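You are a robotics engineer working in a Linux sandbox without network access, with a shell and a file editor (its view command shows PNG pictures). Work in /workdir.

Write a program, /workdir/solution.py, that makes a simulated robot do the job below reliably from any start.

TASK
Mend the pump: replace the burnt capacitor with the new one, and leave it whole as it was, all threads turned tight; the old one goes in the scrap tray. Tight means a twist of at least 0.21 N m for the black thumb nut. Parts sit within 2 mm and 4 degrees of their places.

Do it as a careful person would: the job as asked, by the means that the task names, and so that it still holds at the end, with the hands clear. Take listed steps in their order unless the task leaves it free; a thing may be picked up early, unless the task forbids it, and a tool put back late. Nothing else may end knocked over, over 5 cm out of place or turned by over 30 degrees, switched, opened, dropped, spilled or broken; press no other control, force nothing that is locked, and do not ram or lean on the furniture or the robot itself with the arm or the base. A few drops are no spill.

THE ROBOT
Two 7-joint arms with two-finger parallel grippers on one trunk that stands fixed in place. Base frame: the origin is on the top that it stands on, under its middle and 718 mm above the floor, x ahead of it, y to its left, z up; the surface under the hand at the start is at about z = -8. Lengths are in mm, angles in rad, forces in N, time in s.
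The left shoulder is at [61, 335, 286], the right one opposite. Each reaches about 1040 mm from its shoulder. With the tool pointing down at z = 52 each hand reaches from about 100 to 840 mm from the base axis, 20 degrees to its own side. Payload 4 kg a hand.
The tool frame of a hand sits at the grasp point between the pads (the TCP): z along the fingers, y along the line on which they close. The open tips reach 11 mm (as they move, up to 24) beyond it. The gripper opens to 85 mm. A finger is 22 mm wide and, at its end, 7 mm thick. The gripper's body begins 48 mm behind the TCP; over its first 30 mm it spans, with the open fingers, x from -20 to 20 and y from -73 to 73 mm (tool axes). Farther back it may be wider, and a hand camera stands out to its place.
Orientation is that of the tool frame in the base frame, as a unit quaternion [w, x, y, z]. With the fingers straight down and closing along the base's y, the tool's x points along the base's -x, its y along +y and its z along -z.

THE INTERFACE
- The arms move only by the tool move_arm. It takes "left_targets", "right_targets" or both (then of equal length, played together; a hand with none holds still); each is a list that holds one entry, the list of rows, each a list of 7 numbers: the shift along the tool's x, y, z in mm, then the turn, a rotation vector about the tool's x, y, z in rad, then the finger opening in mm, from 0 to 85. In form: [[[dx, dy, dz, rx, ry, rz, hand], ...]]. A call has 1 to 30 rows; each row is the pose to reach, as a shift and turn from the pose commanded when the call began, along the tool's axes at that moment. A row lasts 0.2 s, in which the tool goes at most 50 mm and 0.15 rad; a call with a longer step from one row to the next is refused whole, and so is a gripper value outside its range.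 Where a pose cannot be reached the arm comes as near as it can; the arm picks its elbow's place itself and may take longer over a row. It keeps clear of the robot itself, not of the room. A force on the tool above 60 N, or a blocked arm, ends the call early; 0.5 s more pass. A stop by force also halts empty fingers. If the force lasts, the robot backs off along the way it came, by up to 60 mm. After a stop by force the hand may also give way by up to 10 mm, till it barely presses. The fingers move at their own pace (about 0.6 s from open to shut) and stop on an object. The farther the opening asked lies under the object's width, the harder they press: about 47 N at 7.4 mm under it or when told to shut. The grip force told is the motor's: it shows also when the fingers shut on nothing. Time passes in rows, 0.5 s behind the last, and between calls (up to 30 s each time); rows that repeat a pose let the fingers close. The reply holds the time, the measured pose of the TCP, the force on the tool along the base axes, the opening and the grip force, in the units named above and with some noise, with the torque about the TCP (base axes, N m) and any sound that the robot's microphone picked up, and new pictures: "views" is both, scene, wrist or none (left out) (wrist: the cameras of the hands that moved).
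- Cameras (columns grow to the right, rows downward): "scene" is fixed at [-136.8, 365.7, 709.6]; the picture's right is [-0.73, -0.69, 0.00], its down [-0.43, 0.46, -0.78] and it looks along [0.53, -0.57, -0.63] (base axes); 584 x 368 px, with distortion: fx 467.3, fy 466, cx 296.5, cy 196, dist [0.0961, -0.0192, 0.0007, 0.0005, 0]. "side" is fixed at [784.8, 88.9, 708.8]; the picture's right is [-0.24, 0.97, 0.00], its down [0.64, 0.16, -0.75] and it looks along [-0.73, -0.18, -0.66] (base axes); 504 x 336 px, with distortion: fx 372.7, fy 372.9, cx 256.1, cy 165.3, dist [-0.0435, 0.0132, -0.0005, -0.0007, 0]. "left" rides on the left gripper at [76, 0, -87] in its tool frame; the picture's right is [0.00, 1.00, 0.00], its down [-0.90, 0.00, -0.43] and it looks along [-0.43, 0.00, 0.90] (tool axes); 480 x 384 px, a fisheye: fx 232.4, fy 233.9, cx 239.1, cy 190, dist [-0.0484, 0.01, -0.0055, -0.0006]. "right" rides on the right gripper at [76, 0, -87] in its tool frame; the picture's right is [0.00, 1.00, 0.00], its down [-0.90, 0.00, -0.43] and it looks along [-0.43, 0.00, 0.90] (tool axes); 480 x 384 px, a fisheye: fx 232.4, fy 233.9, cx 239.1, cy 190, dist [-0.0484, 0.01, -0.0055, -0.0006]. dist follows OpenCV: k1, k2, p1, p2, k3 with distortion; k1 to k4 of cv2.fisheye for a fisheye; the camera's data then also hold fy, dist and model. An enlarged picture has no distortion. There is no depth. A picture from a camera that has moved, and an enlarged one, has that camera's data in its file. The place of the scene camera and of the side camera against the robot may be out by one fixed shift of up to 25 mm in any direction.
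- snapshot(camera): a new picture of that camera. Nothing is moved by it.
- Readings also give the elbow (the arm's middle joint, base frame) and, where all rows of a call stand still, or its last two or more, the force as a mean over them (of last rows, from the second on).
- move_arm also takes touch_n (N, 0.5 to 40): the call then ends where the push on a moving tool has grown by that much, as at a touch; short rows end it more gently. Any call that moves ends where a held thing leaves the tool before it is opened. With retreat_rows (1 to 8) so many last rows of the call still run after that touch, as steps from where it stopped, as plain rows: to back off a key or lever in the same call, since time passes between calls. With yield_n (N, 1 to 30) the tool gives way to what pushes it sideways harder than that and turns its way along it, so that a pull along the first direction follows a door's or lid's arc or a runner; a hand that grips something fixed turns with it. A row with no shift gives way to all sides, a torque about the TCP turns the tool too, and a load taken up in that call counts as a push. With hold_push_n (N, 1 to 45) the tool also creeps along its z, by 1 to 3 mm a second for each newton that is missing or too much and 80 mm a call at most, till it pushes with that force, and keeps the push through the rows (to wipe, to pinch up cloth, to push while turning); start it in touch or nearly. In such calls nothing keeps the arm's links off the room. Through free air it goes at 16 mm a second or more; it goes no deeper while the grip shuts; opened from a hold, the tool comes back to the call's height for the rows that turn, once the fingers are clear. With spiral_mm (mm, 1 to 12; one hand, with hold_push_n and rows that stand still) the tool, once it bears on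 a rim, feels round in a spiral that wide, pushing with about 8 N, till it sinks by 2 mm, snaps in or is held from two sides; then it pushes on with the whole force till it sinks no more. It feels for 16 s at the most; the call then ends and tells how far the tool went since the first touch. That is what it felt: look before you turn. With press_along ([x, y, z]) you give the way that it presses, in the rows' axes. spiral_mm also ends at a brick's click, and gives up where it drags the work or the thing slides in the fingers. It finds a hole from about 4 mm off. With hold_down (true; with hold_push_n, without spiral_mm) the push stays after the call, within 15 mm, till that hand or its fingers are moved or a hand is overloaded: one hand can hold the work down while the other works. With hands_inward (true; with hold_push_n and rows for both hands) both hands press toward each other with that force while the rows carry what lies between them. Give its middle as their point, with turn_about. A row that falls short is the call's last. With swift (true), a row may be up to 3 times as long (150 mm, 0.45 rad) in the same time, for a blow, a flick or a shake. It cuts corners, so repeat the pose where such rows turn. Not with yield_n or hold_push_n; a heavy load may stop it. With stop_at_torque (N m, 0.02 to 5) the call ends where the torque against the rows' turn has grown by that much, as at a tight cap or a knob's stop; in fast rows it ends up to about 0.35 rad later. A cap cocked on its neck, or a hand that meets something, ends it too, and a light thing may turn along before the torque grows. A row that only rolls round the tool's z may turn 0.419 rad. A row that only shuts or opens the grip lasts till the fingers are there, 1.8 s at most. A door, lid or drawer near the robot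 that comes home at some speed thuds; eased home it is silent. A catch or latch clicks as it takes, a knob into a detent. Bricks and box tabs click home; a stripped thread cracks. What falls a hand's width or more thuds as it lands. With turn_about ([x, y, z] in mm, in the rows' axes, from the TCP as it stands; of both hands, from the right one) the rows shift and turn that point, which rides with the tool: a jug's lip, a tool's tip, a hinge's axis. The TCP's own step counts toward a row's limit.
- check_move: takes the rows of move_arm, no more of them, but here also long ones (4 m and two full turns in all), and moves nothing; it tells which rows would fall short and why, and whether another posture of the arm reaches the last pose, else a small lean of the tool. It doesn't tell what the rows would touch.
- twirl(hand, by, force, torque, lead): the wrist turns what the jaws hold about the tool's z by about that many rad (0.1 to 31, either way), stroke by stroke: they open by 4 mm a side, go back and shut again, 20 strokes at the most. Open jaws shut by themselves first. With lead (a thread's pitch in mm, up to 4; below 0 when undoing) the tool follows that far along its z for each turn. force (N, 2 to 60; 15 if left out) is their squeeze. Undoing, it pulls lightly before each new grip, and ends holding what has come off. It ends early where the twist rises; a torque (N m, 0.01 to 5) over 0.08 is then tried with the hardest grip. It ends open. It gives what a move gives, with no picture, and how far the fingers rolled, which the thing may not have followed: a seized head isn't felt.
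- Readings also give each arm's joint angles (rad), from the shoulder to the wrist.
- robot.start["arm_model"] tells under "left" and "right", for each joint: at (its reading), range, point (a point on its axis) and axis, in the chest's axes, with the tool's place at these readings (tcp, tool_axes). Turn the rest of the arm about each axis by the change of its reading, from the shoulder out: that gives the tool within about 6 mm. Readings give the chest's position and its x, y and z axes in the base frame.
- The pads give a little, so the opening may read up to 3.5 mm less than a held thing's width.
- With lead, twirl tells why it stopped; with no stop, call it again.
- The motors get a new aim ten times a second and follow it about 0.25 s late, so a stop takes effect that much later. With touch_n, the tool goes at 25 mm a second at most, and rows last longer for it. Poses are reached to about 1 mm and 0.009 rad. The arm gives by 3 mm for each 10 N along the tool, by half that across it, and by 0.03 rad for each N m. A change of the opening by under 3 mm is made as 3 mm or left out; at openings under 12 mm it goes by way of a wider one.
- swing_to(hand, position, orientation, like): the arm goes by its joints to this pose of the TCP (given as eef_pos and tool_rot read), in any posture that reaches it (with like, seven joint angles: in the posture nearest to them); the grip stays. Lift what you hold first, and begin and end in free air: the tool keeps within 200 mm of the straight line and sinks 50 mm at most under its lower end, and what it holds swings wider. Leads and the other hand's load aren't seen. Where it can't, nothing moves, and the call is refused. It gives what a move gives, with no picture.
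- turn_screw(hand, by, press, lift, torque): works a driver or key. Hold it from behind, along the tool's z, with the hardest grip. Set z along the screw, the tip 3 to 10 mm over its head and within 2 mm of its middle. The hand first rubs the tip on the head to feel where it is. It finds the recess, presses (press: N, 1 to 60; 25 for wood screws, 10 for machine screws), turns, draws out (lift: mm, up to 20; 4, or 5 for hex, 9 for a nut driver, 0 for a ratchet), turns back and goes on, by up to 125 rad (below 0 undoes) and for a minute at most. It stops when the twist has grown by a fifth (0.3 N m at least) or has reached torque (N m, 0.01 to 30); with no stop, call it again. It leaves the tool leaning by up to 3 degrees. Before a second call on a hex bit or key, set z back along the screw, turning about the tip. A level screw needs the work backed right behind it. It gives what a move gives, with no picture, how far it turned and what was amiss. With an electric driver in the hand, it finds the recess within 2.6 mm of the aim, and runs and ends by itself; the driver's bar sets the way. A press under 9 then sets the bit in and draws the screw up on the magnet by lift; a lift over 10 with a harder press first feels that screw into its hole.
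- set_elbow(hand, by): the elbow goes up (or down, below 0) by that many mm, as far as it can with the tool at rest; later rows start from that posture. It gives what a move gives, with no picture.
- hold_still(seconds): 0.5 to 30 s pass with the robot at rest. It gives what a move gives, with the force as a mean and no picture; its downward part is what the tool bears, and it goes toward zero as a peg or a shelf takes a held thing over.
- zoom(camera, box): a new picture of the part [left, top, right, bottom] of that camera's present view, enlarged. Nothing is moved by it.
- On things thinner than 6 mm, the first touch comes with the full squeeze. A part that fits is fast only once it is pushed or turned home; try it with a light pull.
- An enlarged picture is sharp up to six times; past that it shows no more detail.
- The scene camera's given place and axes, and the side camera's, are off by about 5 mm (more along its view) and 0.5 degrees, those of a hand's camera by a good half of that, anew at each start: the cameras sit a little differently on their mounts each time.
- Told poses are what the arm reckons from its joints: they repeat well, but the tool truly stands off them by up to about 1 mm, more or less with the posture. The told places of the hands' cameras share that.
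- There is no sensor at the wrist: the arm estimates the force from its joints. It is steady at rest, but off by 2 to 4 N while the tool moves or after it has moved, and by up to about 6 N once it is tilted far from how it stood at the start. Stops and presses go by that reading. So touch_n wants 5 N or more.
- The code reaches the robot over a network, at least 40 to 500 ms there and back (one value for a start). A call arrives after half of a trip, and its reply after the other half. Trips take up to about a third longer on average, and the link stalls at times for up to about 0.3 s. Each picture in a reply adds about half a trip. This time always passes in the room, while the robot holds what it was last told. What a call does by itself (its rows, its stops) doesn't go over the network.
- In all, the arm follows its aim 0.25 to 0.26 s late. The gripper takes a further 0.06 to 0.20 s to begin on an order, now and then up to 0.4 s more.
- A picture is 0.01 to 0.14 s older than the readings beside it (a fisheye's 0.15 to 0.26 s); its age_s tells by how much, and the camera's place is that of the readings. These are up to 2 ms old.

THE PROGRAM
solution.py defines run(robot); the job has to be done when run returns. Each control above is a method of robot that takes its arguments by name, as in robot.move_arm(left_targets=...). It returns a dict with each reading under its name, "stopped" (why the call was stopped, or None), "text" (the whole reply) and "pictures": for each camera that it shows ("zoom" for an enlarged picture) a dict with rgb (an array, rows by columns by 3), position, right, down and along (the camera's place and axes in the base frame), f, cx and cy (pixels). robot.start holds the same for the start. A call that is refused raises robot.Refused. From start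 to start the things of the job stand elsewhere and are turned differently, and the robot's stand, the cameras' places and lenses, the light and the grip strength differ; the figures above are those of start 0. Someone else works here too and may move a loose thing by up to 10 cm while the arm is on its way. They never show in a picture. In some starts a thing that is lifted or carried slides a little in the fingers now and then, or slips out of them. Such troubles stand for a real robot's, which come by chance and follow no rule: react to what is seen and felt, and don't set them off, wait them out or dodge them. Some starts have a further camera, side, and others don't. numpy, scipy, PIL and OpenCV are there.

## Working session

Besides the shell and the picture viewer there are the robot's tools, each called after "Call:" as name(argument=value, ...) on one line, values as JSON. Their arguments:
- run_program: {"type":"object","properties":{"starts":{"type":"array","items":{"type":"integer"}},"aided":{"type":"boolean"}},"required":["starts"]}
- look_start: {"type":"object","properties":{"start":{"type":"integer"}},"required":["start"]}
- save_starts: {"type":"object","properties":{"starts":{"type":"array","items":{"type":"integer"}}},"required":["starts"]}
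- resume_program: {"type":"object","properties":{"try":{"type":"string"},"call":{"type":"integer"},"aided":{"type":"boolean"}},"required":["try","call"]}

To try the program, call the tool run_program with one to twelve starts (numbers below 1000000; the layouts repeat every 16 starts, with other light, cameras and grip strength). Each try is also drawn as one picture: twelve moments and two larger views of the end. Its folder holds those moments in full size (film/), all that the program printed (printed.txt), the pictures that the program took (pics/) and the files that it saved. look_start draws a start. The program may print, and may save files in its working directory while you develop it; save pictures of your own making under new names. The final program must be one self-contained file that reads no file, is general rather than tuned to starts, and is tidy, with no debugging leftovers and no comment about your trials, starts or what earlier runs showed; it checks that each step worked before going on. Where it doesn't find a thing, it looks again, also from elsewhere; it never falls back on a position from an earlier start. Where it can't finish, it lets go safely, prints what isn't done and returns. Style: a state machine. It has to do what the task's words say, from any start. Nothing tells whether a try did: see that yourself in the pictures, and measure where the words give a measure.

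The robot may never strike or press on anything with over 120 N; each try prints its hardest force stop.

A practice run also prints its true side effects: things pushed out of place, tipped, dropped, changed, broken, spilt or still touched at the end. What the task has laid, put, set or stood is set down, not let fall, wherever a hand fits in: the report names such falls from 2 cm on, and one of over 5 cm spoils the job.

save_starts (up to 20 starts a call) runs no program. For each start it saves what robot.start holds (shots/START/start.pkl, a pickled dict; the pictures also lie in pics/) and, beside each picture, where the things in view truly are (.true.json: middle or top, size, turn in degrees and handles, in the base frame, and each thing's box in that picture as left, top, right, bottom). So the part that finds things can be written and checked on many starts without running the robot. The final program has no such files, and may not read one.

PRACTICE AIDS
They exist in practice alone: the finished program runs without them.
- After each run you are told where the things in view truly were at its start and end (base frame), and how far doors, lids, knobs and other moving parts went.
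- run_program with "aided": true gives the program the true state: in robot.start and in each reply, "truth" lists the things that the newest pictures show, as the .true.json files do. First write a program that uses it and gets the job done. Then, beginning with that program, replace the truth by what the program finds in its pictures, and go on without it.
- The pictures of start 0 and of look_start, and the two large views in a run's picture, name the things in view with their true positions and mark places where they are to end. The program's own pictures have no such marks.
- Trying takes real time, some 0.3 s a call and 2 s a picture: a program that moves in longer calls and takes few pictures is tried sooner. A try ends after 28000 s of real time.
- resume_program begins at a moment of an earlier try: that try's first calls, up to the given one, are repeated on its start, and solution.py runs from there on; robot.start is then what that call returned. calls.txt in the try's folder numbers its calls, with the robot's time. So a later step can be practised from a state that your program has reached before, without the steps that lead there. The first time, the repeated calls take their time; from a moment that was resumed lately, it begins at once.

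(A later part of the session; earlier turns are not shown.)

Call:
run_program(starts=[128,129,130,131,133,134,135,137,138,139,148,168], aided=true)

```text
start 128: the program ran to its end; ended at 1210 s after 407 calls; force stops 0; side effects: none; picture: runs/042_start128/film.png
truly, at the start (base frame, mm): blue water pump middle [286.0, -41.0, 83.0], turned -76.0 degrees; grey terminal cover middle [283.0, -29.0, 136.0], turned -76.0 degrees; new capacitor middle [275.0, 95.0, 6.0], turned -91.0 degrees; black thumb nut middle [288.0, -51.0, 176.0], turned -62.0 degrees; scrap tray top [355.0, -207.0, -4.0], turned -81.0 degrees; water pump leaflet middle [505.0, -13.0, 118.0], turned -79.0 degrees; scrap tray middle [355.0, -207.0, 5.0], turned -81.0 degrees; spares block middle [243.0, 149.0, 2.0], turned -90.0 degrees
truly, at the end (base frame, mm): blue water pump middle [287.0, -41.0, 83.0], turned -76.0 degrees; grey terminal cover middle [284.0, -29.0, 136.0], turned -76.0 degrees; new capacitor middle [279.0, -13.0, 130.0], turned -76.0 degrees; black thumb nut middle [289.0, -51.0, 174.0], turned 40.0 degrees; burnt capacitor middle [357.0, -203.0, 10.0], turned 10.0 degrees; scrap tray top [355.0, -207.0, -4.0], turned -81.0 degrees
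truly, parts that move: red side cutters handle turns from 0 (shut) to 38 (open) degrees: -0 at the start, -0 to -0 on the way, -0 at the end; orange side cutters handle turns from 0 (shut) to 38 (open) degrees: 0 at the start, 0 to 0 on the way, 0 at the end
END finish 1209.6 right

start 129: the program ran to its end; ended at 1106 s after 349 calls; force stops 0; side effects: none; picture: runs/042_start129/film.png
truly, at the start (base frame, mm): blue water pump middle [223.0, 41.0, 86.0], turned -84.0 degrees; grey terminal cover middle [222.0, 53.0, 138.0], turned -84.0 degrees; new capacitor middle [220.0, 168.0, 9.0], turned -69.0 degrees; black thumb nut middle [224.0, 31.0, 177.0], turned -61.0 degrees; scrap tray top [247.0, -156.0, -1.0], turned -52.0 degrees; water pump leaflet middle [461.0, 74.0, 121.0], turned -81.0 degrees; work cloth middle [578.0, 315.0, -4.0], its own corners [[237.0, 662.0, -3.0], [416.0, -134.0, -5.0], [878.0, 4.0, -5.0], [751.0, 729.0, -4.0]], 100% lying open; scrap tray middle [247.0, -156.0, 7.0], turned -52.0 degrees; ball bearing middle [687.0, 407.0, 57.0], turned -81.0 degrees; part wound stator middle [687.0, 405.0, 52.0], turned -81.0 degrees; spares block middle [206.0, 248.0, 5.0], turned -54.0 degrees
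truly, at the end (base frame, mm): blue water pump middle [223.0, 40.0, 86.0], turned -84.0 degrees; grey terminal cover middle [222.0, 52.0, 138.0], turned -84.0 degrees; new capacitor middle [220.0, 68.0, 132.0], turned -83.0 degrees; black thumb nut middle [224.0, 29.0, 176.0], turned 0.0 degrees; burnt capacitor middle [245.0, -154.0, 13.0], turned -142.0 degrees; scrap tray top [247.0, -156.0, -1.0], turned -52.0 degrees
truly, parts that move: red side cutters handle turns from 0 (shut) to 38 (open) degrees: -0 at the start, -0 to -0 on the way, -0 at the end; orange side cutters handle turns from 0 (shut) to 38 (open) degrees: 0 at the start, 0 to 0 on the way, 0 at the end
take_nut#281: the right hand has no proper hold of the nut
take_nut#286: the nut is not where it was
END finish 1105.8 right

start 130: the program ran to its end; ended at 910 s after 327 calls; force stops 0; side effects: none; picture: runs/042_start130/film.png
truly, at the start (base frame, mm): blue water pump middle [292.0, -14.0, 90.0], turned -86.0 degrees; grey terminal cover middle [291.0, -1.0, 144.0], turned -86.0 degrees; new capacitor middle [265.0, 233.0, 11.0], turned 117.0 degrees; black thumb nut middle [292.0, -24.0, 183.0], turned 109.0 degrees; scrap tray top [191.0, -277.0, 1.0], turned -100.0 degrees; water pump leaflet middle [467.0, -90.0, 125.0], turned -102.0 degrees; spares block middle [317.0, 176.0, 7.0], turned -77.0 degrees
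truly, at the end (base frame, mm): blue water pump middle [292.0, -14.0, 90.0], turned -86.0 degrees; grey terminal cover middle [291.0, -2.0, 144.0], turned -86.0 degrees; new capacitor middle [290.0, 15.0, 138.0], turned 94.0 degrees; black thumb nut middle [292.0, -25.0, 183.0], turned -122.0 degrees; burnt capacitor middle [191.0, -277.0, 16.0], turned 139.0 degrees; scrap tray top [191.0, -277.0, 1.0], turned -100.0 degrees
truly, parts that move: red side cutters handle turns from 0 (shut) to 38 (open) degrees: -0 at the start, -0 to -0 on the way, -0 at the end; orange side cutters handle turns from 0 (shut) to 38 (open) degrees: 0 at the start, 0 to 0 on the way, 0 at the end
END finish 909.5 left

start 131: the program ran to its end; ended at 952 s after 324 calls; force stops 0; side effects: none; picture: runs/042_start131/film.png
truly, at the start (base frame, mm): blue water pump middle [125.0, -3.0, 89.0], turned -104.0 degrees; grey terminal cover middle [128.0, 10.0, 145.0], turned -104.0 degrees; new capacitor middle [282.0, 221.0, 11.0], turned 134.0 degrees; black thumb nut middle [123.0, -13.0, 185.0], turned 63.0 degrees; scrap tray top [183.0, -240.0, -2.0], turned -73.0 degrees; water pump leaflet middle [468.0, -89.0, 117.0], turned -102.0 degrees; scrap tray middle [183.0, -240.0, 7.0], turned -73.0 degrees; red side cutters middle [678.0, -102.0, 3.0], turned 33.0 degrees
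truly, at the end (base frame, mm): blue water pump middle [125.0, -3.0, 89.0], turned -104.0 degrees; grey terminal cover middle [129.0, 9.0, 145.0], turned -104.0 degrees; new capacitor middle [133.0, 27.0, 138.0], turned -103.0 degrees; black thumb nut middle [123.0, -13.0, 185.0], turned 29.0 degrees; burnt capacitor middle [186.0, -242.0, 12.0], turned 167.0 degrees; scrap tray top [183.0, -240.0, -2.0], turned -73.0 degrees
truly, parts that move: red side cutters handle turns from 0 (shut) to 38 (open) degrees: -0 at the start, -0 to -0 on the way, -0 at the end; orange side cutters handle turns from 0 (shut) to 38 (open) degrees: 0 at the start, 0 to 0 on the way, 0 at the end
END finish 951.5 left

start 133: the program ran to its end; ended at 1035 s after 341 calls; force stops 0; side effects: none; picture: runs/042_start133/film.png
truly, at the start (base frame, mm): blue water pump middle [153.0, -109.0, 86.0], turned -68.0 degrees; grey terminal cover middle [148.0, -98.0, 141.0], turned -68.0 degrees; new capacitor middle [307.0, 75.0, 6.0], turned -143.0 degrees; black thumb nut middle [157.0, -119.0, 183.0], turned -100.0 degrees; scrap tray top [303.0, -297.0, -5.0], turned -81.0 degrees; water pump leaflet middle [474.0, -90.0, 115.0], turned -85.0 degrees
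truly, at the end (base frame, mm): blue water pump middle [153.0, -110.0, 86.0], turned -68.0 degrees; grey terminal cover middle [149.0, -97.0, 141.0], turned -68.0 degrees; new capacitor middle [142.0, -81.0, 135.0], turned -68.0 degrees; black thumb nut middle [157.0, -120.0, 181.0], turned 4.0 degrees; burnt capacitor middle [303.0, -301.0, 10.0], turned -171.0 degrees; scrap tray top [303.0, -297.0, -5.0], turned -81.0 degrees
truly, parts that move: red side cutters handle turns from 0 (shut) to 38 (open) degrees: -0 at the start, -0 to -0 on the way, -0 at the end; orange side cutters handle turns from 0 (shut) to 38 (open) degrees: 0 at the start, 0 to 0 on the way, 0 at the end
park_nut#108: the nut slipped out of the right hand
END finish 1034.8 right

start 134: the program ran to its end; ended at 1117 s after 344 calls; force stops 0; side effects: none; picture: runs/042_start134/film.png
truly, at the start (base frame, mm): blue water pump middle [149.0, 31.0, 91.0], turned -105.0 degrees; grey terminal cover middle [152.0, 43.0, 149.0], turned -105.0 degrees; new capacitor middle [373.0, 149.0, 8.0], turned 145.0 degrees; black thumb nut middle [146.0, 20.0, 190.0], turned -10.0 degrees; scrap tray top [243.0, -222.0, -4.0], turned -73.0 degrees; water pump leaflet middle [453.0, -42.0, 122.0], turned -100.0 degrees; scrap tray middle [243.0, -222.0, 5.0], turned -73.0 degrees
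truly, at the end (base frame, mm): blue water pump middle [149.0, 30.0, 91.0], turned -105.0 degrees; grey terminal cover middle [152.0, 43.0, 148.0], turned -105.0 degrees; new capacitor middle [156.0, 61.0, 141.0], turned 75.0 degrees; black thumb nut middle [146.0, 20.0, 189.0], turned 64.0 degrees; burnt capacitor middle [244.0, -214.0, 12.0], turned 166.0 degrees; scrap tray top [243.0, -222.0, -4.0], turned -73.0 degrees
truly, parts that move: red side cutters handle turns from 0 (shut) to 38 (open) degrees: -0 at the start, -0 to -0 on the way, -0 at the end; orange side cutters handle turns from 0 (shut) to 38 (open) degrees: 0 at the start, 0 to 0 on the way, 0 at the end
pick_new#165: the left hand finds no room there
pick_new#168: the right hand finds no room there
END finish 1116.9 right

start 135: the program ran to its end; ended at 1073 s after 364 calls; force stops 0; side effects: none; picture: runs/042_start135/film.png
truly, at the start (base frame, mm): blue water pump middle [267.0, -32.0, 90.0], turned -98.0 degrees; grey terminal cover middle [269.0, -19.0, 145.0], turned -98.0 degrees; new capacitor middle [245.0, 219.0, 11.0], turned 132.0 degrees; black thumb nut middle [266.0, -42.0, 185.0], turned -98.0 degrees; scrap tray top [286.0, -289.0, -2.0], turned -58.0 degrees; water pump leaflet middle [477.0, -10.0, 118.0], turned -80.0 degrees; scrap tray middle [286.0, -289.0, 7.0], turned -58.0 degrees; spares block middle [210.0, 161.0, 4.0], turned -99.0 degrees
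truly, at the end (base frame, mm): blue water pump middle [267.0, -32.0, 90.0], turned -98.0 degrees; grey terminal cover middle [269.0, -19.0, 145.0], turned -98.0 degrees; new capacitor middle [272.0, -1.0, 139.0], turned -98.0 degrees; black thumb nut middle [266.0, -42.0, 185.0], turned 47.0 degrees; burnt capacitor middle [288.0, -289.0, 13.0], turned -118.0 degrees; scrap tray top [286.0, -289.0, -2.0], turned -58.0 degrees
truly, parts that move: red side cutters handle turns from 0 (shut) to 38 (open) degrees: 0 at the start, 0 to 0 on the way, 0 at the end; orange side cutters handle turns from 0 (shut) to 38 (open) degrees: 0 at the start, 0 to 0 on the way, 0 at the end
take_cover#259: the cover slipped out of the left hand
END finish 1073.4 left

start 137: the program ran to its end; ended at 966 s after 335 calls; force stops 0; side effects: none; picture: runs/042_start137/film.png
truly, at the start (base frame, mm): blue water pump middle [192.0, -43.0, 88.0], turned -98.0 degrees; grey terminal cover middle [194.0, -31.0, 142.0], turned -98.0 degrees; new capacitor middle [289.0, 163.0, 12.0], turned 76.0 degrees; black thumb nut middle [191.0, -54.0, 180.0], turned -98.0 degrees; scrap tray top [254.0, -263.0, -1.0], turned -104.0 degrees; scrap tray middle [254.0, -263.0, 9.0], turned -104.0 degrees; water pump leaflet middle [461.0, 10.0, 120.0], turned -77.0 degrees
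truly, at the end (base frame, mm): blue water pump middle [192.0, -43.0, 88.0], turned -98.0 degrees; grey terminal cover middle [193.0, -31.0, 142.0], turned -98.0 degrees; new capacitor middle [196.0, -14.0, 135.0], turned -97.0 degrees; black thumb nut middle [191.0, -54.0, 180.0], turned 50.0 degrees; burnt capacitor middle [254.0, -270.0, 14.0], turned -14.0 degrees; scrap tray top [254.0, -263.0, -1.0], turned -104.0 degrees
truly, parts that move: red side cutters handle turns from 0 (shut) to 38 (open) degrees: 0 at the start, 0 to 0 on the way, 0 at the end; orange side cutters handle turns from 0 (shut) to 38 (open) degrees: -0 at the start, -0 to -0 on the way, -0 at the end
take_cover#233: the left hand has no proper hold of the cover
take_cover#237: the cover is not where it was
END finish 966.0 left

start 138: the program ran to its end; ended at 1039 s after 349 calls; force stops 0; side effects: none; picture: runs/042_start138/film.png
truly, at the start (base frame, mm): blue water pump middle [259.0, 15.0, 91.0], turned -108.0 degrees; grey terminal cover middle [263.0, 26.0, 145.0], turned -108.0 degrees; new capacitor middle [290.0, 211.0, 13.0], turned -10.0 degrees; black thumb nut middle [256.0, 5.0, 184.0], turned -108.0 degrees; scrap tray top [260.0, -241.0, 3.0], turned -85.0 degrees; water pump leaflet middle [471.0, -9.0, 126.0], turned -91.0 degrees; scrap tray middle [260.0, -241.0, 12.0], turned -85.0 degrees
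truly, at the end (base frame, mm): blue water pump middle [259.0, 14.0, 91.0], turned -108.0 degrees; grey terminal cover middle [263.0, 26.0, 145.0], turned -107.0 degrees; new capacitor middle [268.0, 42.0, 139.0], turned -109.0 degrees; black thumb nut middle [256.0, 4.0, 184.0], turned -36.0 degrees; burnt capacitor middle [261.0, -241.0, 17.0], turned 155.0 degrees; scrap tray top [260.0, -241.0, 3.0], turned -85.0 degrees
truly, parts that move: red side cutters handle turns from 0 (shut) to 38 (open) degrees: -0 at the start, -0 to -0 on the way, -0 at the end; orange side cutters handle turns from 0 (shut) to 38 (open) degrees: -0 at the start, -0 to -0 on the way, -0 at the end
END finish 1039.0 left

start 139: the program ran to its end; ended at 1046 s after 357 calls; force stops 0; side effects: none; picture: runs/042_start139/film.png
truly, at the start (base frame, mm): blue water pump middle [194.0, -153.0, 94.0], turned -13.0 degrees; grey terminal cover middle [181.0, -150.0, 149.0], turned -13.0 degrees; new capacitor middle [303.0, 78.0, 13.0], turned -19.0 degrees; black thumb nut middle [204.0, -156.0, 188.0], turned -13.0 degrees; scrap tray top [314.0, -347.0, 2.0], turned -62.0 degrees; water pump leaflet middle [483.0, -113.0, 126.0], turned -77.0 degrees; spares block middle [243.0, 101.0, 9.0], turned -107.0 degrees
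truly, at the end (base frame, mm): blue water pump middle [194.0, -154.0, 94.0], turned -13.0 degrees; grey terminal cover middle [182.0, -151.0, 149.0], turned -13.0 degrees; new capacitor middle [165.0, -147.0, 142.0], turned -13.0 degrees; black thumb nut middle [205.0, -156.0, 188.0], turned 173.0 degrees; burnt capacitor middle [307.0, -347.0, 17.0], turned 59.0 degrees; scrap tray top [314.0, -347.0, 2.0], turned -62.0 degrees
truly, parts that move: red side cutters handle turns from 0 (shut) to 38 (open) degrees: -0 at the start, -0 to -0 on the way, -0 at the end
END finish 1046.2 left

start 148: the program ran to its end; ended at 1069 s after 406 calls; force stops 0; side effects: none; picture: runs/042_start148/film.png
truly, at the start (base frame, mm): blue water pump middle [204.0, 372.0, 95.0], turned 72.0 degrees; grey terminal cover middle [199.0, 359.0, 156.0], turned 72.0 degrees; new capacitor middle [16.0, 66.0, 6.0], turned 69.0 degrees; black thumb nut middle [207.0, 384.0, 200.0], turned 72.0 degrees; scrap tray top [118.0, 634.0, -6.0], turned 63.0 degrees
truly, at the end (base frame, mm): blue water pump middle [203.0, 373.0, 95.0], turned 72.0 degrees; grey terminal cover middle [199.0, 359.0, 156.0], turned 72.0 degrees; new capacitor middle [193.0, 341.0, 150.0], turned 73.0 degrees; black thumb nut middle [207.0, 384.0, 200.0], turned -120.0 degrees; burnt capacitor middle [118.0, 639.0, 10.0], turned 152.0 degrees; scrap tray top [118.0, 634.0, -6.0], turned 63.0 degrees
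truly, parts that move: red side cutters handle turns from 0 (shut) to 38 (open) degrees: -0 at the start, -0 to -0 on the way, -0 at the end
fit_cover#320: the cover does not go in
END finish 1068.5 left

start 168: the program ran to its end; ended at 967 s after 313 calls; force stops 0; side effects: none; picture: runs/042_start168/film.png
truly, at the start (base frame, mm): blue water pump middle [131.0, 16.0, 97.0], turned 87.0 degrees; grey terminal cover middle [130.0, 3.0, 155.0], turned 87.0 degrees; new capacitor middle [-9.0, -88.0, 14.0], turned -93.0 degrees; black thumb nut middle [132.0, 28.0, 196.0], turned -95.0 degrees; scrap tray top [15.0, 203.0, 2.0], turned 90.0 degrees
truly, at the end (base frame, mm): blue water pump middle [132.0, 17.0, 97.0], turned 86.0 degrees; grey terminal cover middle [131.0, 4.0, 154.0], turned 87.0 degrees; new capacitor middle [130.0, -14.0, 147.0], turned -95.0 degrees; black thumb nut middle [132.0, 28.0, 195.0], turned 129.0 degrees; scrap tray top [16.0, 203.0, 2.0], turned 90.0 degrees
END finish 966.5 right
```

```bash
cd /workdir; ls; wc -l src/*.py; ls runs/042_start168 | head -80
```

```text
dev.py
e1.py
e2.py
e3.py
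e4.py
e5.py
e6.py
e7.py
ed.py
fake.py
fake2.py
go.py
kin.py
lg.sh
lib0.py
ll.sh
mk.py
model.py
mont.py
off.py
pf.sh
pics
pr.sh
runs
shots
solution.py
src
src_013
src_023
src_031
src_036
start0
t
t.py
truth.py
view
x1.py
x2.py
x3.py
   146 src/10_geom.py
   104 src/20_arm.py
   348 src/30_motion.py
    67 src/40_eye.py
    79 src/45_parts.py
   295 src/50_see.py
    84 src/55_find.py
   342 src/70_bench.py
    96 src/75_grasps.py
   596 src/80_job.py
  2157 total
calls.txt
film
film.png
job000_survey.pk
job026_measure.pk
job070_unscrew.pk
job101_park_nut.pk
job108_take_cover.pk
job117_park_cover.pk
job123_pull_old.pk
job144_scrap_old.pk
job152_check_tray.pk
job156_pick_new.pk
job175_hand_over.pk
job193_check_blades.pk
job199_plug_in.pk
job220_press_home.pk
job231_take_cover.pk
job242_fit_cover.pk
job259_take_nut.pk
job268_start_nut.pk
job282_tighten.pk
job311_finish.pk
log.txt
pics
printed.txt
solution.py
start.pk
v005_survey_fr.pkl
v005_survey_fr.png
v008_survey_fr.pkl
v008_survey_fr.png
v010_survey_fr.pkl
v010_survey_fr.png
v012_survey_fr.pkl
v012_survey_fr.png
v015_survey_fl.pkl
v015_survey_fl.png
v018_survey_fl.pkl
v018_survey_fl.png
v020_survey_fl.pkl
v020_survey_fl.png
v023_survey_fl.pkl
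v023_survey_fl.png
v026_survey_zr.pkl
v026_survey_zr.png
v033_measure_zl.pkl
v033_measure_zl.png
v035_measure_zl.pkl
v035_measure_zl.png
v037_measure_zl.pkl
v037_measure_zl.png
v039_measure_zl.pkl
v039_measure_zl.png
v041_measure_zl.pkl
v041_measure_zl.png
v043_measure_zl.pkl
v043_measure_zl.png
v045_measure_zl.pkl
v045_measure_zl.png
v047_measure_zl.pkl
v047_measure_zl.png
v055_measure_zr.pkl
v055_measure_zr.png
v057_measure_zr.pkl
v057_measure_zr.png
v059_measure_zr.pkl
v059_measure_zr.png
v061_measure_zr.pkl
v061_measure_zr.png
v063_measure_zr.pkl
v063_measure_zr.png
v066_measure_zr.pkl
v066_measure_zr.png
v068_measure_zr.pkl
v068_measure_zr.png
v070_measure_zr.pkl
v070_measure_zr.png
v072_unscrew_zr.pkl
v072_unscrew_zr.png
```

```bash
cd /workdir; cat src/10_geom.py src/20_arm.py src/30_motion.py
```

```text
import collections
import contextlib
import copy
import functools
import itertools
import math

import cv2
import numpy as np
from scipy import ndimage
from scipy.optimize import least_squares
from scipy.sparse.csgraph import dijkstra
from scipy.spatial.transform import Rotation
from scipy.stats import qmc

HANDS = ("left", "right")
X, Y, Z = np.eye(3)


class Trouble(Exception):
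    """A step did not work out; the state machine decides what comes next."""


class Barred(Trouble):
    """An arm cannot get where it is needed."""


class Missing(Trouble):
    def __init__(self, name):
        super().__init__(f"the {name} is not where it was")
        self.name = name


# ---------------------------------------------------------------- geometry

def unit(v):
    v = np.asarray(v, float)
    return v / (np.linalg.norm(v, axis=-1, keepdims=True) + 1e-12)


def turn(vector):
    return Rotation.from_rotvec(vector).as_matrix()


def turn_vector(matrix):
    return Rotation.from_matrix(matrix).as_rotvec()


def quaternion(T):
    return np.roll(Rotation.from_matrix(T[:3, :3]).as_quat(), 1).tolist()


def wrap(angle, period=2 * math.pi):
    return (angle + period / 2) % period - period / 2


def heading(angle):
    return np.array([math.cos(angle), math.sin(angle), 0.0])


def bearing(v):
    return math.atan2(v[1], v[0])


def pose(position=(0, 0, 0), axes=np.eye(3)):
    T = np.eye(4)
    T[:3, :3], T[:3, 3] = axes, position
    return T


def shift(x=0.0, y=0.0, z=0.0):
    return pose((x, y, z))


def spin(vector):
    return pose(axes=turn(vector))


def frame(position, z, x):
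    """The pose with this z axis whose x axis is as near to x as can be."""
    z = unit(z)
    y = unit(np.cross(z, x))
    return pose(position, np.column_stack([np.cross(y, z), y, z]))


def upright(position, yaw):
    return frame(position, Z, heading(yaw))


def downward(position, yaw):
    """A tool pose with the fingers down and the camera on the side that yaw names."""
    return frame(position, -Z, heading(yaw))


def inverse(T):
    return pose(-T[:3, :3].T @ T[:3, 3], T[:3, :3].T)


def apply(T, points):
    return np.asarray(points, float) @ T[:3, :3].T + T[:3, 3]


def nudged(T, step):
    """T moved by a shift and a rotation vector along its own axes."""
    return T @ pose(step[:3], turn(step[3:6]))


def gap(A, B):
    """The distance and the angle between two poses."""
    return np.linalg.norm(A[:3, 3] - B[:3, 3]), np.linalg.norm(turn_vector(A[:3, :3].T @ B[:3, :3]))


def line(A, B, step=40.0, angle=0.13):
    """The poses after A on the straight way to B."""
    D = inverse(A) @ B
    whole = np.r_[D[:3, 3], turn_vector(D[:3, :3])]
    n = max(1, math.ceil(np.linalg.norm(whole[:3]) / step), math.ceil(np.linalg.norm(whole[3:]) / angle))
    return [nudged(A, whole * i / n) for i in range(1, n + 1)]


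def ring(radius, z=0.0, n=40):
    return np.array([radius * heading(a) + z * Z for a in np.arange(n) * 2 * math.pi / n])


def oblong(middle, length, width):
    return middle + np.array([(-1, -1, 0), (1, -1, 0), (1, 1, 0), (-1, 1, 0)]) * (length / 2, width / 2, 0)


class Solid:
    """A box (three half sizes) or a cylinder along z (radius, half length)."""

    def __init__(self, T, *half):
        self.to_own, self.half = inverse(T), np.array(half, float)

    def distance(self, points):
        p = np.abs(apply(self.to_own, points))
        if len(self.half) == 2:
            p = np.stack([np.hypot(p[..., 0], p[..., 1]), p[..., 2]], -1)
        p = p - self.half
        return np.linalg.norm(np.maximum(p, 0), axis=-1) + np.minimum(p.max(-1), 0)


def rod(a, b, radius):
    a, b = np.array(a, float), np.array(b, float)
    return Solid(frame((a + b) / 2, b - a, [0.6, 0.7, 0.1]), radius, np.linalg.norm(b - a) / 2)


# ---------------------------------------------------------------- the robot's own shape

MAST = [rod((0, 0, -20), (0, 0, -4), 54), rod((0, 0, -20), (0, 0, 85), 48), Solid(shift(-15, 0, 92), 88, 34, 16),
        rod((0, 0, 90), (-270, 0, 1100), 22)]


def finger_reach(opening):
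    """How far the finger tips stand out beyond the TCP."""
    return 24.0 - 13.0 * (opening / 85.0) ** 2.4


def hand_balls(openings):
    """The hand, at one opening or at several at once, as balls (x, y, z, radius) in the tool frame."""
    balls = []
    for side in (-1, 1):
        for opening in np.unique(np.round(openings)):
            y, tip = opening / 2, finger_reach(opening)
            balls += [(x, side * (y + 3.5), tip - z, 4.5) for x in (-7, 0, 7) for z in (4.5, 12, 20)]
            balls += [(x, side * (y + 7), tip - 31, 8) for x in (-5, 5)]
            balls += [(x, side * (y + 15), tip - 46, 13) for x in (-5, 5)]
            balls += [(0, side * (31 + 0.55 * y), -58, 19)]
        balls += [(0, side * 44, -78, 20), (0, side * 20, -68, 21), (62, side * 26, -158, 24)]
    balls += [(0, 0, z, 44) for z in (-112, -150)] + [(0, 0, z, 47) for z in (-195, -240, -300)]
    balls += [(84, 0, -102, 25), (60, 0, -158, 27), (-56, 0, -100, 24)]
    return np.array(balls, float)


class Chain:
    """Forward and inverse kinematics of one arm, for many postures at a time."""

    def __init__(self, model, chest):
        self.at, self.range = np.array(model["at"]), np.array(model["range"])
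        self.point, self.axis = apply(chest, model["point"]), unit(model["axis"]) @ chest[:3, :3].T
        tool = np.array(model["tool_axes"])
        self.tool = chest @ frame(model["tcp"], tool[2], tool[0])
        self.sense = np.sign(self.axis[6] @ self.tool[:3, 2])
        self.cross = np.cross(np.eye(3), self.axis[:, None, :])
        self.shoulder = np.r_[self.point[0, :2], self.point[1, 2]]

    def forward(self, q):
        """The tool poses, and each joint's point and axis."""
        d = (np.atleast_2d(q) - self.at)[..., None, None]
        steps = np.eye(3) + np.sin(d) * self.cross + (1 - np.cos(d)) * (self.cross @ self.cross)
        T = np.tile(np.eye(4), (len(d), 1, 1))
        points, axes = np.zeros((2, len(d), 7, 3))
        for i in range(7):
            points[:, i] = T[:, :3, :3] @ self.point[i] + T[:, :3, 3]
            axes[:, i] = T[:, :3, :3] @ self.axis[i]
            T[:, :3, :3] = T[:, :3, :3] @ steps[:, i]
            T[:, :3, 3] = points[:, i] - T[:, :3, :3] @ self.point[i]
        return T @ self.tool, points, axes

    def solve(self, targets, seed=None):
        """Elbow-up postures for the tool poses, and the room (rad) left to the nearest joint's end."""
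        targets = np.array(targets).reshape(-1, 4, 4)
        q = self.first_guess(targets) if seed is None else np.zeros((len(targets), 7)) + seed
        free = [0, 1, 3, 4, 5, 6]
        for _ in range(14):
            T, points, axes = self.forward(q)
            miss = np.c_[(targets[:, :3, 3] - T[:, :3, 3]) / 300,
                         turn_vector(targets[:, :3, :3] @ T[:, :3, :3].transpose(0, 2, 1))]
            J = np.concatenate([np.cross(axes, T[:, None, :3, 3] - points) / 300, axes], -1)[:, free]
            dq = np.linalg.solve(J @ J.transpose(0, 2, 1) + 1e-4 * np.eye(6), J @ miss[..., None])[..., 0]
            q[:, free] += dq / np.maximum(1, np.abs(dq).max(1, keepdims=True) / 0.6)
            if np.abs(miss).max() < 1e-4:
                break
        if seed is None:
            q = wrap(q)
        room = np.minimum(q - self.range[:, 0], self.range[:, 1] - q)
        room[:, 3] = np.minimum(room[:, 3] * 2, q[:, 3] - 0.25)
        room[:, 5] = np.minimum(room[:, 5], q[:, 5] - 0.1)
        return q, np.where(np.abs(miss).max(1) < 2e-3, room.min(1), -1.0)

    def first_guess(self, targets):
        links = np.linalg.norm([self.point[3] - self.point[1], self.point[5] - self.point[3]], axis=1)
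        wrist = targets[:, :3, 3] - np.linalg.norm(self.tool[:3, 3] - self.point[5]) * targets[:, :3, 2] - self.shoulder
        reach = np.linalg.norm(wrist, axis=1)
        q = np.zeros((len(targets), 7))
        q[:, 0] = np.arctan2(wrist[:, 1], wrist[:, 0]) * self.axis[0, 2]
        q[:, 3] = np.arccos(np.clip((reach ** 2 - links @ links) / (2 * links.prod()), -0.95, 0.99))
        q[:, 1] = np.arccos(wrist[:, 2] / reach) - np.arctan2(links[1] * np.sin(q[:, 3]),
                                                              links[0] + links[1] * np.cos(q[:, 3]))
        for joint, moved, wanted in ((4, 5, None), (5, 6, targets[:, :3, 2]), (6, None, targets[:, :3, 0])):
            T, points, axes = self.forward(q)
            about = axes[:, joint]
            if joint == 4:
                now, wanted = axes[:, 5], np.cross(T[:, :3, 2], targets[:, :3, 2])
            else:
                now = T[:, :3, 2 if joint == 5 else 0]
            q[:, joint] = np.arctan2((np.cross(now, wanted) * about).sum(1), (now * wanted).sum(1))
        return q

    def balls(self, q, opening, load=()):
        """The hand, what it holds and the arm as balls in the base frame, and how many belong to the hand."""
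        T, p, _ = self.forward(q)
        own = np.vstack([hand_balls(opening), np.reshape(load, (-1, 4))])
        hand = own[:, :3] @ T[:, :3, :3].transpose(0, 2, 1) + T[:, None, :3, 3]
        links = [(5, 3, t, 47) for t in np.linspace(0, 1, 6)] + [(3, 1, t, 50) for t in np.linspace(0, 1, 8)]
        arm = np.stack([p[:, a] + (p[:, b] - p[:, a]) * t for a, b, t, _ in links], 1)
        column = np.tile(self.shoulder - np.outer(np.arange(1, 6) * 55.0, Z), (len(T), 1, 1))
        return (np.concatenate([hand, arm, column], 1),
                np.r_[own[:, 3], [link[3] for link in links], [52] * 5], len(own))



# ---------------------------------------------------------------- moving

class Rig:
    """The robot with its latest readings, its two arms and what is known to stand in their way."""

    def __init__(self, robot):
        self.robot, self.readings = robot, dict(robot.start)
        self.table = 0.0
        self.solids, self.heard = {}, []
        self.whim, self.dice = 0.0, np.random.default_rng(0)      # after a failure, choices vary and margins shrink
        chest = pose(robot.start["chest position"], np.array(robot.start["chest axes"]).T)
        self.arms = [Arm(self, name, Chain(robot.start["arm_model"][name], chest)) for name in HANDS]
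        self.arms[0].other, self.arms[1].other = self.arms[1], self.arms[0]
        self.footprints = [point[:2] for foot in (0 * X, *(arm.chain.shoulder for arm in self.arms))
                           for point in foot + ring(50, n=8)]

    def call(self, control, **arguments):
        try:
            reply = getattr(self.robot, control)(**arguments)
        except self.robot.Refused as refusal:
            raise Trouble(f"{control} was refused: {refusal}") from None
        self.readings.update(reply)
        self.heard += [text for text in reply["text"].splitlines() if text.startswith("heard")]
        return reply

    def has_heard(self, sound):
        return any(sound in text for text in self.heard)

    def trunk_distance(self, points):
        """From each point to the robot's mast or the nearer of the columns that bear its shoulders."""
        return np.min([solid.distance(points) for solid in MAST]
                      + [np.linalg.norm((points - arm.chain.shoulder)[:, :2], axis=1) - 70 for arm in self.arms], axis=0)

    def distance(self, points, ignore=()):
        """From each point to the nearest thing on the table."""
        return np.min([np.full(np.shape(points)[:-1], 1e3)]
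                      + [solid.distance(points) for name, solids in self.solids.items() if name not in ignore
                         for solid in solids], axis=0)

    def inland(self, points):
        """How far the points lie within the ring of things that are known to stand on the table."""
        hull = cv2.convexHull(np.float32(self.footprints))
        return np.array([cv2.pointPolygonTest(hull, (float(p[0]), float(p[1])), True) for p in points])

    def brink(self, points):
        """The cost of handling things at these points, from where they might roll off the table."""
        return np.interp(self.inland(points), (-400, 50, 130), (140, 5, 0))


class Arm:
    def __init__(self, rig, name, chain):
        self.rig, self.name, self.chain, self.other = rig, name, chain, None
        self.side = 1 if name == "left" else -1
        self.opening = min(85.0, self.width)
        self.holds, self.grasp, self.held_width, self.load = None, None, 0.0, ()
        self.aim, self.berth = self.pose, np.array([380, 560 * self.side, 420])
        self.resting = chain.solve(downward(self.berth, 0))[0][0]
        self.eye = Eye(self, rig.readings["pictures"][name])

    def reading(self, what):
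        return np.array(self.rig.readings[f"{self.name}_{what}"], float)

    @property
    def pose(self):
        return pose(self.reading("eef_pos"), Rotation.from_quat(np.roll(self.reading("tool_rot"), -1)).as_matrix())

    @property
    def joints(self):
        return self.reading("joint angles")

    @property
    def width(self):
        return float(self.reading("grip_width"))

    @property
    def squeezes(self):
        return self.reading("finger_force") > 5 and self.width > 8

    @property
    def posture(self):
        """The elbow-up posture for the present pose."""
        q, room = self.chain.solve(self.pose)
        q[0, 6] = self.joints[6] + wrap(q[0, 6] - self.joints[6])
        return q[0] if room[0] > -1 else self.joints

    @property
    def wound(self):
        """Left to itself, the elbow swings out and down as the hand moves and rolls."""
        return np.abs(self.joints - self.posture).max() > 0.6

    @contextlib.contextmanager
    def supposed_at(self, T, opening):
        """For planning ahead: meanwhile the arm counts as standing there."""
        readings = self.rig.readings
        self.rig.readings = {**readings, f"{self.name}_joint angles": self.chain.solve(T)[0][0],
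                             f"{self.name}_eef_pos": T[:3, 3], f"{self.name}_tool_rot": quaternion(T),
                             f"{self.name}_grip_width": opening}
        try:
            yield
        finally:
            self.rig.readings = readings

    def balls(self, resting=False):
        centres, radii, _ = self.chain.balls(self.resting if resting else self.joints, self.width, self.load)
        return centres[0], radii

    def gaps(self, q, opening, ignore=(), other=True):
        """For each posture, the least distance to the table and its things, and that to the rest of the robot.

        The robot's own parts count a little nearer than they are. With other=False the other arm is taken
        to be at rest."""
        centres, radii, n = self.chain.balls(q, opening, self.load)
        hand, links, link_radii = centres[:, :n], centres[:, :n + 14], radii[:n + 14]
        sway, margins = np.r_[np.zeros(n), np.linspace(0, 60, 6)], np.r_[np.full(n, 5), np.full(14, 12)]
        above = hand[..., 2] - radii[:n] - self.rig.table
        things = [self.rig.distance(centres[:, :n + 6], ignore) - radii[:n + 6] - sway,
                  np.where((above > -1) & (radii[:n] < 16), 1e3, above) if "table" in ignore else above]
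        robot = [ball_gaps(links, link_radii, *self.other.balls(not other)) - 10,
                 ball_gaps(hand, radii[:n], centres[:, n + 9:], radii[n + 9:]) - 12]
        robot += [solid.distance(links) - link_radii - margins for solid in MAST]
        return np.hstack(things).min(1), np.hstack(robot).min(1)

    def clearance(self, *arguments):
        return np.minimum(*self.gaps(*arguments))

    def rate(self, poses, opening, ignore=(), back=60.0, other=False):
        """How good each tool pose is, by the joints' room and the clearance there and that far back; -inf if unfit."""
        poses = np.reshape(poses, (-1, 4, 4))
        q, room = self.chain.solve(poses)
        rating, fit = np.full(len(poses), -np.inf), np.flatnonzero(room > 0.03)
        if len(fit):
            q_back, room_back = self.chain.solve(poses[fit] @ shift(z=-back), q[fit])
            room = np.minimum(room[fit], room_back)
            free = np.minimum(*(self.clearance(p, opening, ignore, other) for p in (q[fit], q_back)))
            free += min(4.0, 0.4 * self.rig.whim)
            rating[fit] = np.where((room > 0.03) & (free > 0), 0, -np.inf) + 10 * np.log(np.clip(room / 0.5, 0.01, 1))
            rating[fit] += 8 * np.log(np.clip((free + 2) / 27, 0.01, 1)) - 0.5 * np.abs(q[fit, 6] - self.joints[6])
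            rating[fit] -= 6 * np.clip(np.abs(q[fit, 0]) - 1.2, 0, None)
        return rating

    def ranked(self, poses, opening, costs=0.0, ignore=(), back=60.0, other=False):
        """The fit ones of the tool poses, the best first."""
        rating = self.rate(poses, opening, ignore, back, other) - costs
        rating += self.rig.whim * self.rig.dice.random(len(rating))
        if not np.any(rating > -np.inf):
            raise Barred(f"the {self.name} hand finds no room there")
        return np.reshape(poses, (-1, 4, 4))[[i for i in np.argsort(-rating) if rating[i] > -np.inf]]

    def act(self, control, **arguments):
        """One of the robot's own manoeuvres."""
        reply = self.rig.call(control, hand=self.name, **arguments)
        self.aim = self.pose
        if control == "twirl":
            self.opening = min(85.0, self.width)
        return reply

    def play(self, poses, opening=None, **options):
        """Runs through the poses, and tells why the robot stopped, if it did."""
        if opening is not None:
            self.opening = float(np.clip(opening, 0, 85))
        for first in range(0, len(poses), 30):
            part = poses[first:first + 30]
            moves = [inverse(self.aim) @ T for T in part]
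            rows = [[*map(float, D[:3, 3]), *map(float, turn_vector(D[:3, :3])), self.opening] for D in moves]
            reply = self.rig.call("move_arm", **{f"{self.name}_targets": [rows]}, **options)
            stop = reply["stopped"] or ("out of reach" if "out of reach" in reply["text"] else None)
            adrift = gap(self.pose, part[-1])[0] > 3 + np.linalg.norm(self.reading("wrist_force"))
            self.aim = self.pose if stop or adrift or "hold_push_n" in options else part[-1]
            if self.holds and self.width < self.held_width - 3:
                raise Trouble(f"the {self.holds} slipped out of the {self.name} hand")
            if stop:
                return stop
        return None

    def go(self, T, opening=None, step=40.0, within=None):
        """Straight to the pose; with within (mm), corrected until it reads that near."""
        stop = self.play(line(self.aim, T, step), opening)
        for _ in range(2 if within else 0):
            distance, angle = gap(self.pose, T)
            if stop or distance + 30 * angle < within + 0.1:
                break
            stop = self.play([self.aim @ inverse(self.pose) @ T] * 2)
        if stop:
            raise Trouble(f"the {self.name} arm stopped short: {stop}")

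    def advance(self, distance, step=40.0):
        self.go(self.aim @ shift(z=distance), step=step)

    def rise(self, distance, step=40.0):
        self.go(shift(z=distance) @ self.aim, step=step)

    def grip(self, opening):
        self.play([self.aim], opening)

    def feel(self, T, step=1.2, force=7.0):
        """Slowly toward the pose; tells whether the tool met something on the way."""
        stop = self.play(line(self.aim, T @ inverse(self.pose) @ self.aim, step), touch_n=force)
        if stop and "as was asked" not in stop:
            raise Trouble(f"the {self.name} arm stopped short: {stop}")
        return bool(stop)

    def meets(self, T, force=10.0):
        """Feels its way to the pose more briskly. The force reading jumps at times, so a touch has to come twice."""
        return self.feel(T, 5, force) and self.feel(T, 5, force)

    def tug(self):
        """Tells by a light pull whether the load sits fast."""
        before, height = self.aim, self.pose[2, 3]
        self.go(shift(z=4.5) @ before, step=1.0)
        fast = self.pose[2, 3] < height + 1
        self.go(before, step=2)
        return fast

    def peck(self, T, start, end):
        """Feels down from one height over the tool pose to the other, and tells where the tool then stands."""
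        self.go(shift(z=start) @ T, step=15, within=0.4)
        self.feel(shift(z=end) @ T, 1.0, 12)
        return self.pose[:3, 3]

    def seat(self, T, rim, sunk, doubt):
        """Pecks round the tool pose T, at which the load is home, until the load sinks to that height over it.

        Where it misses, it stands at the height of the rim; doubt is how far off T may be to the side.
        Where it sinks part of the way, the search begins anew."""
        grid = np.mgrid[-4:4.1:0.25, -4:4.1:0.25].transpose(1, 2, 0)
        chance, height = np.exp(-(grid ** 2).sum(-1) / (2 * doubt ** 2)), rim
        for _ in range(10):
            spot, before = shift(*grid.reshape(-1, 2)[ndimage.gaussian_filter(chance, 2.4).argmax()]) @ T, height
            *miss, height = self.peck(spot, before + 3, sunk - 10) - T[:3, 3]
            if height < sunk:
                return
            if height < before - 4:
                chance = np.exp(-((grid - miss) ** 2).sum(-1) / (2 * doubt ** 2))
            chance *= 1 - 0.8 * np.exp(-(np.linalg.norm(grid - miss, axis=-1) / 0.9) ** 4)
            self.rise(height + 5 - self.aim[2, 3] + T[2, 3])
            if height > rim + 5:
                break
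        raise Trouble(f"the {self.holds} does not go in")

    def press(self, height, force, sound):
        """Pushes straight down with up to that force, until the sound comes or the tool is at that height.

        The arm gives to the side as well, so the aim is put right as the force grows."""
        start = self.pose
        for _ in range(16):
            missing, sunk = force - self.reading("wrist_force")[2], start[2, 3] - self.pose[2, 3]
            if missing < 2 or self.pose[2, 3] < height or self.rig.has_heard(sound):
                break
            deeper = shift(z=-sunk - min(5.0, 0.45 * missing)) @ start
            if self.play(line(self.aim, deeper @ inverse(self.pose) @ self.aim, 1.5)):
                break
        self.go(self.pose, step=5)

    def lift_elbow(self, ignore=()):
        wanted, T = self.posture, self.aim
        if not self.wound or abs(wanted[6]) > 3.0:
            return
        things, robot = self.gaps(np.linspace(self.joints, wanted, 12), self.width, ignore)
        if things.min() > min(15, things[0] - 3) and robot.min() > min(0, robot[0] - 10):
            with contextlib.suppress(Trouble):
                self.act("swing_to", position=T[:3, 3].tolist(), orientation=quaternion(T), like=wanted.tolist())
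                self.aim = T

    def waypoints(self, here, goal):
        """The two postures, those above and behind them, and some high over the middle of the table; for a load
        also some along the straight way, at the height of either end."""
        seeds = np.linspace(here, goal, 7)
        between = self.chain.forward(seeds)[0]
        ends = between[[0, -1]]
        near = [shift(z=max(25, height + self.rig.table - T[2, 3])) @ T for height in (150, 220, 300, 380) for T in ends]
        wanted = list(zip([*near, *ends @ shift(z=-90)], itertools.cycle((here, goal))))
        for place, T, seed in list(zip(np.linspace(*ends[:, :2, 3], 7), between, seeds))[1:-1] if self.holds else ():
            wanted += [(pose((*place, height), T[:3, :3]), seed) for height in ends[:, 2, 3]]
        q, room = self.chain.solve(*zip(*wanted))
        hubs = self.chain.solve([downward((x, y * self.side, 420), 0) for x in (190, 330, 450) for y in (-150, 100, 400)])[0]
        hubs[:, 6] = (here[6] + goal[6]) / 2
        stops = np.vstack([q[room > -0.5], hubs])
        return np.vstack([here, goal, stops[np.all((stops > self.chain.range[:, 0]) & (stops < self.chain.range[:, 1]), 1)]])

    def route(self, goal, opening, ignore=()):
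        """Postures from here to the goal posture that keep clear of everything, or None.

        A load is carried low and away from the table's edges."""
        stops = self.waypoints(self.posture, goal)
        ends, end_gaps = self.chain.forward(stops[:2])[0], self.clearance(stops[:2], opening, ignore)

        @functools.cache
        def leg(a, b):
            path = np.linspace(stops[a], stops[b], 2 + int(np.abs(stops[b] - stops[a]).max() / 0.02))[1:]
            places = self.chain.forward(path)[0][:, :3, 3]
            wanted = np.minimum(20, np.min([g - 3 + 0.12 * np.linalg.norm(places - T[:3, 3], axis=1)
                                            for g, T in zip(end_gaps, ends)], axis=0))
            return path if np.all(self.clearance(path, opening, ignore) >= wanted) else None

        lengths = np.linalg.norm(stops[:, None] - stops, axis=-1) + 0.05
        if self.holds:
            marks = self.chain.forward(np.linspace(stops[:, None], stops, 5).reshape(-1, 7))[0][:, :3, 3]
            perils = np.maximum(marks[:, 2] - self.rig.table - 40, 20) * (self.rig.brink(marks) + 15)
            lengths *= perils.reshape(5, len(stops), -1).mean(0)
        while True:
            following, order = dijkstra(lengths, indices=1, return_predecessors=True)[1], [0]
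            if following[0] < 0:
                return None
            while order[-1] != 1:
                order.append(following[order[-1]])
            blocked = next((pair for pair in zip(order, order[1:]) if leg(*pair) is None), None)
            if blocked is None:
                return np.vstack([leg(*pair) for pair in zip(order, order[1:])])
            lengths[blocked] = lengths[blocked[::-1]] = np.inf

    def way(self, goals, opening, ignore=()):
        """The first of the goal poses that has a free way, and the postures along it."""
        goals, barred = np.reshape(goals, (-1, 4, 4)), []
        for T, goal, room in zip(goals, *self.chain.solve(goals)):
            novel = len(barred) < 12 and all(np.abs(goal - q)[:6].max() > 0.1 * len(barred) for q in barred)
            if room > 0 and novel and self.gaps(goal, opening)[1] > -8:
                path = self.route(goal, opening, ignore)
                if path is not None:
                    return T, path
                barred.append(goal)
        raise Barred(f"the {self.name} arm has no free way")

    def travel(self, goals, opening=None, within=None, ignore=()):
        """Round the obstacles, with the elbow up, to the first of the goal poses that has a free way; gives it."""
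        T, path = self.way(goals, (self.width, opening or self.width), ignore)
        poses, along = [self.aim], list(self.chain.forward(path)[0][:-1]) + [T]
        for now, ahead in zip(along, along[1:]):
            distance, angle = gap(poses[-1], ahead)
            if distance > (22 if self.holds else 44) or angle > 0.135:
                poses.append(now)
        self.lift_elbow(ignore)
        for leg in np.array_split(poses[1:] + [T], 1 + len(poses) // 14):
            stop = self.play(leg, opening)
            if stop:
                raise Trouble(f"the {self.name} arm stopped on its way: {stop}")
            self.lift_elbow(ignore)
        if within:
            self.go(T, within=within)
        return T


def ball_gaps(centres, radii, others, other_radii):
    """For each ball of each posture, the gap to the nearest of the other balls."""
    square = ((centres ** 2).sum(-1)[..., None] + (others ** 2).sum(-1)[..., None, :]
              - 2 * centres @ np.swapaxes(others, -1, -2))
    return (np.sqrt(np.maximum(square, 0)) - other_radii).min(-1) - radii
```

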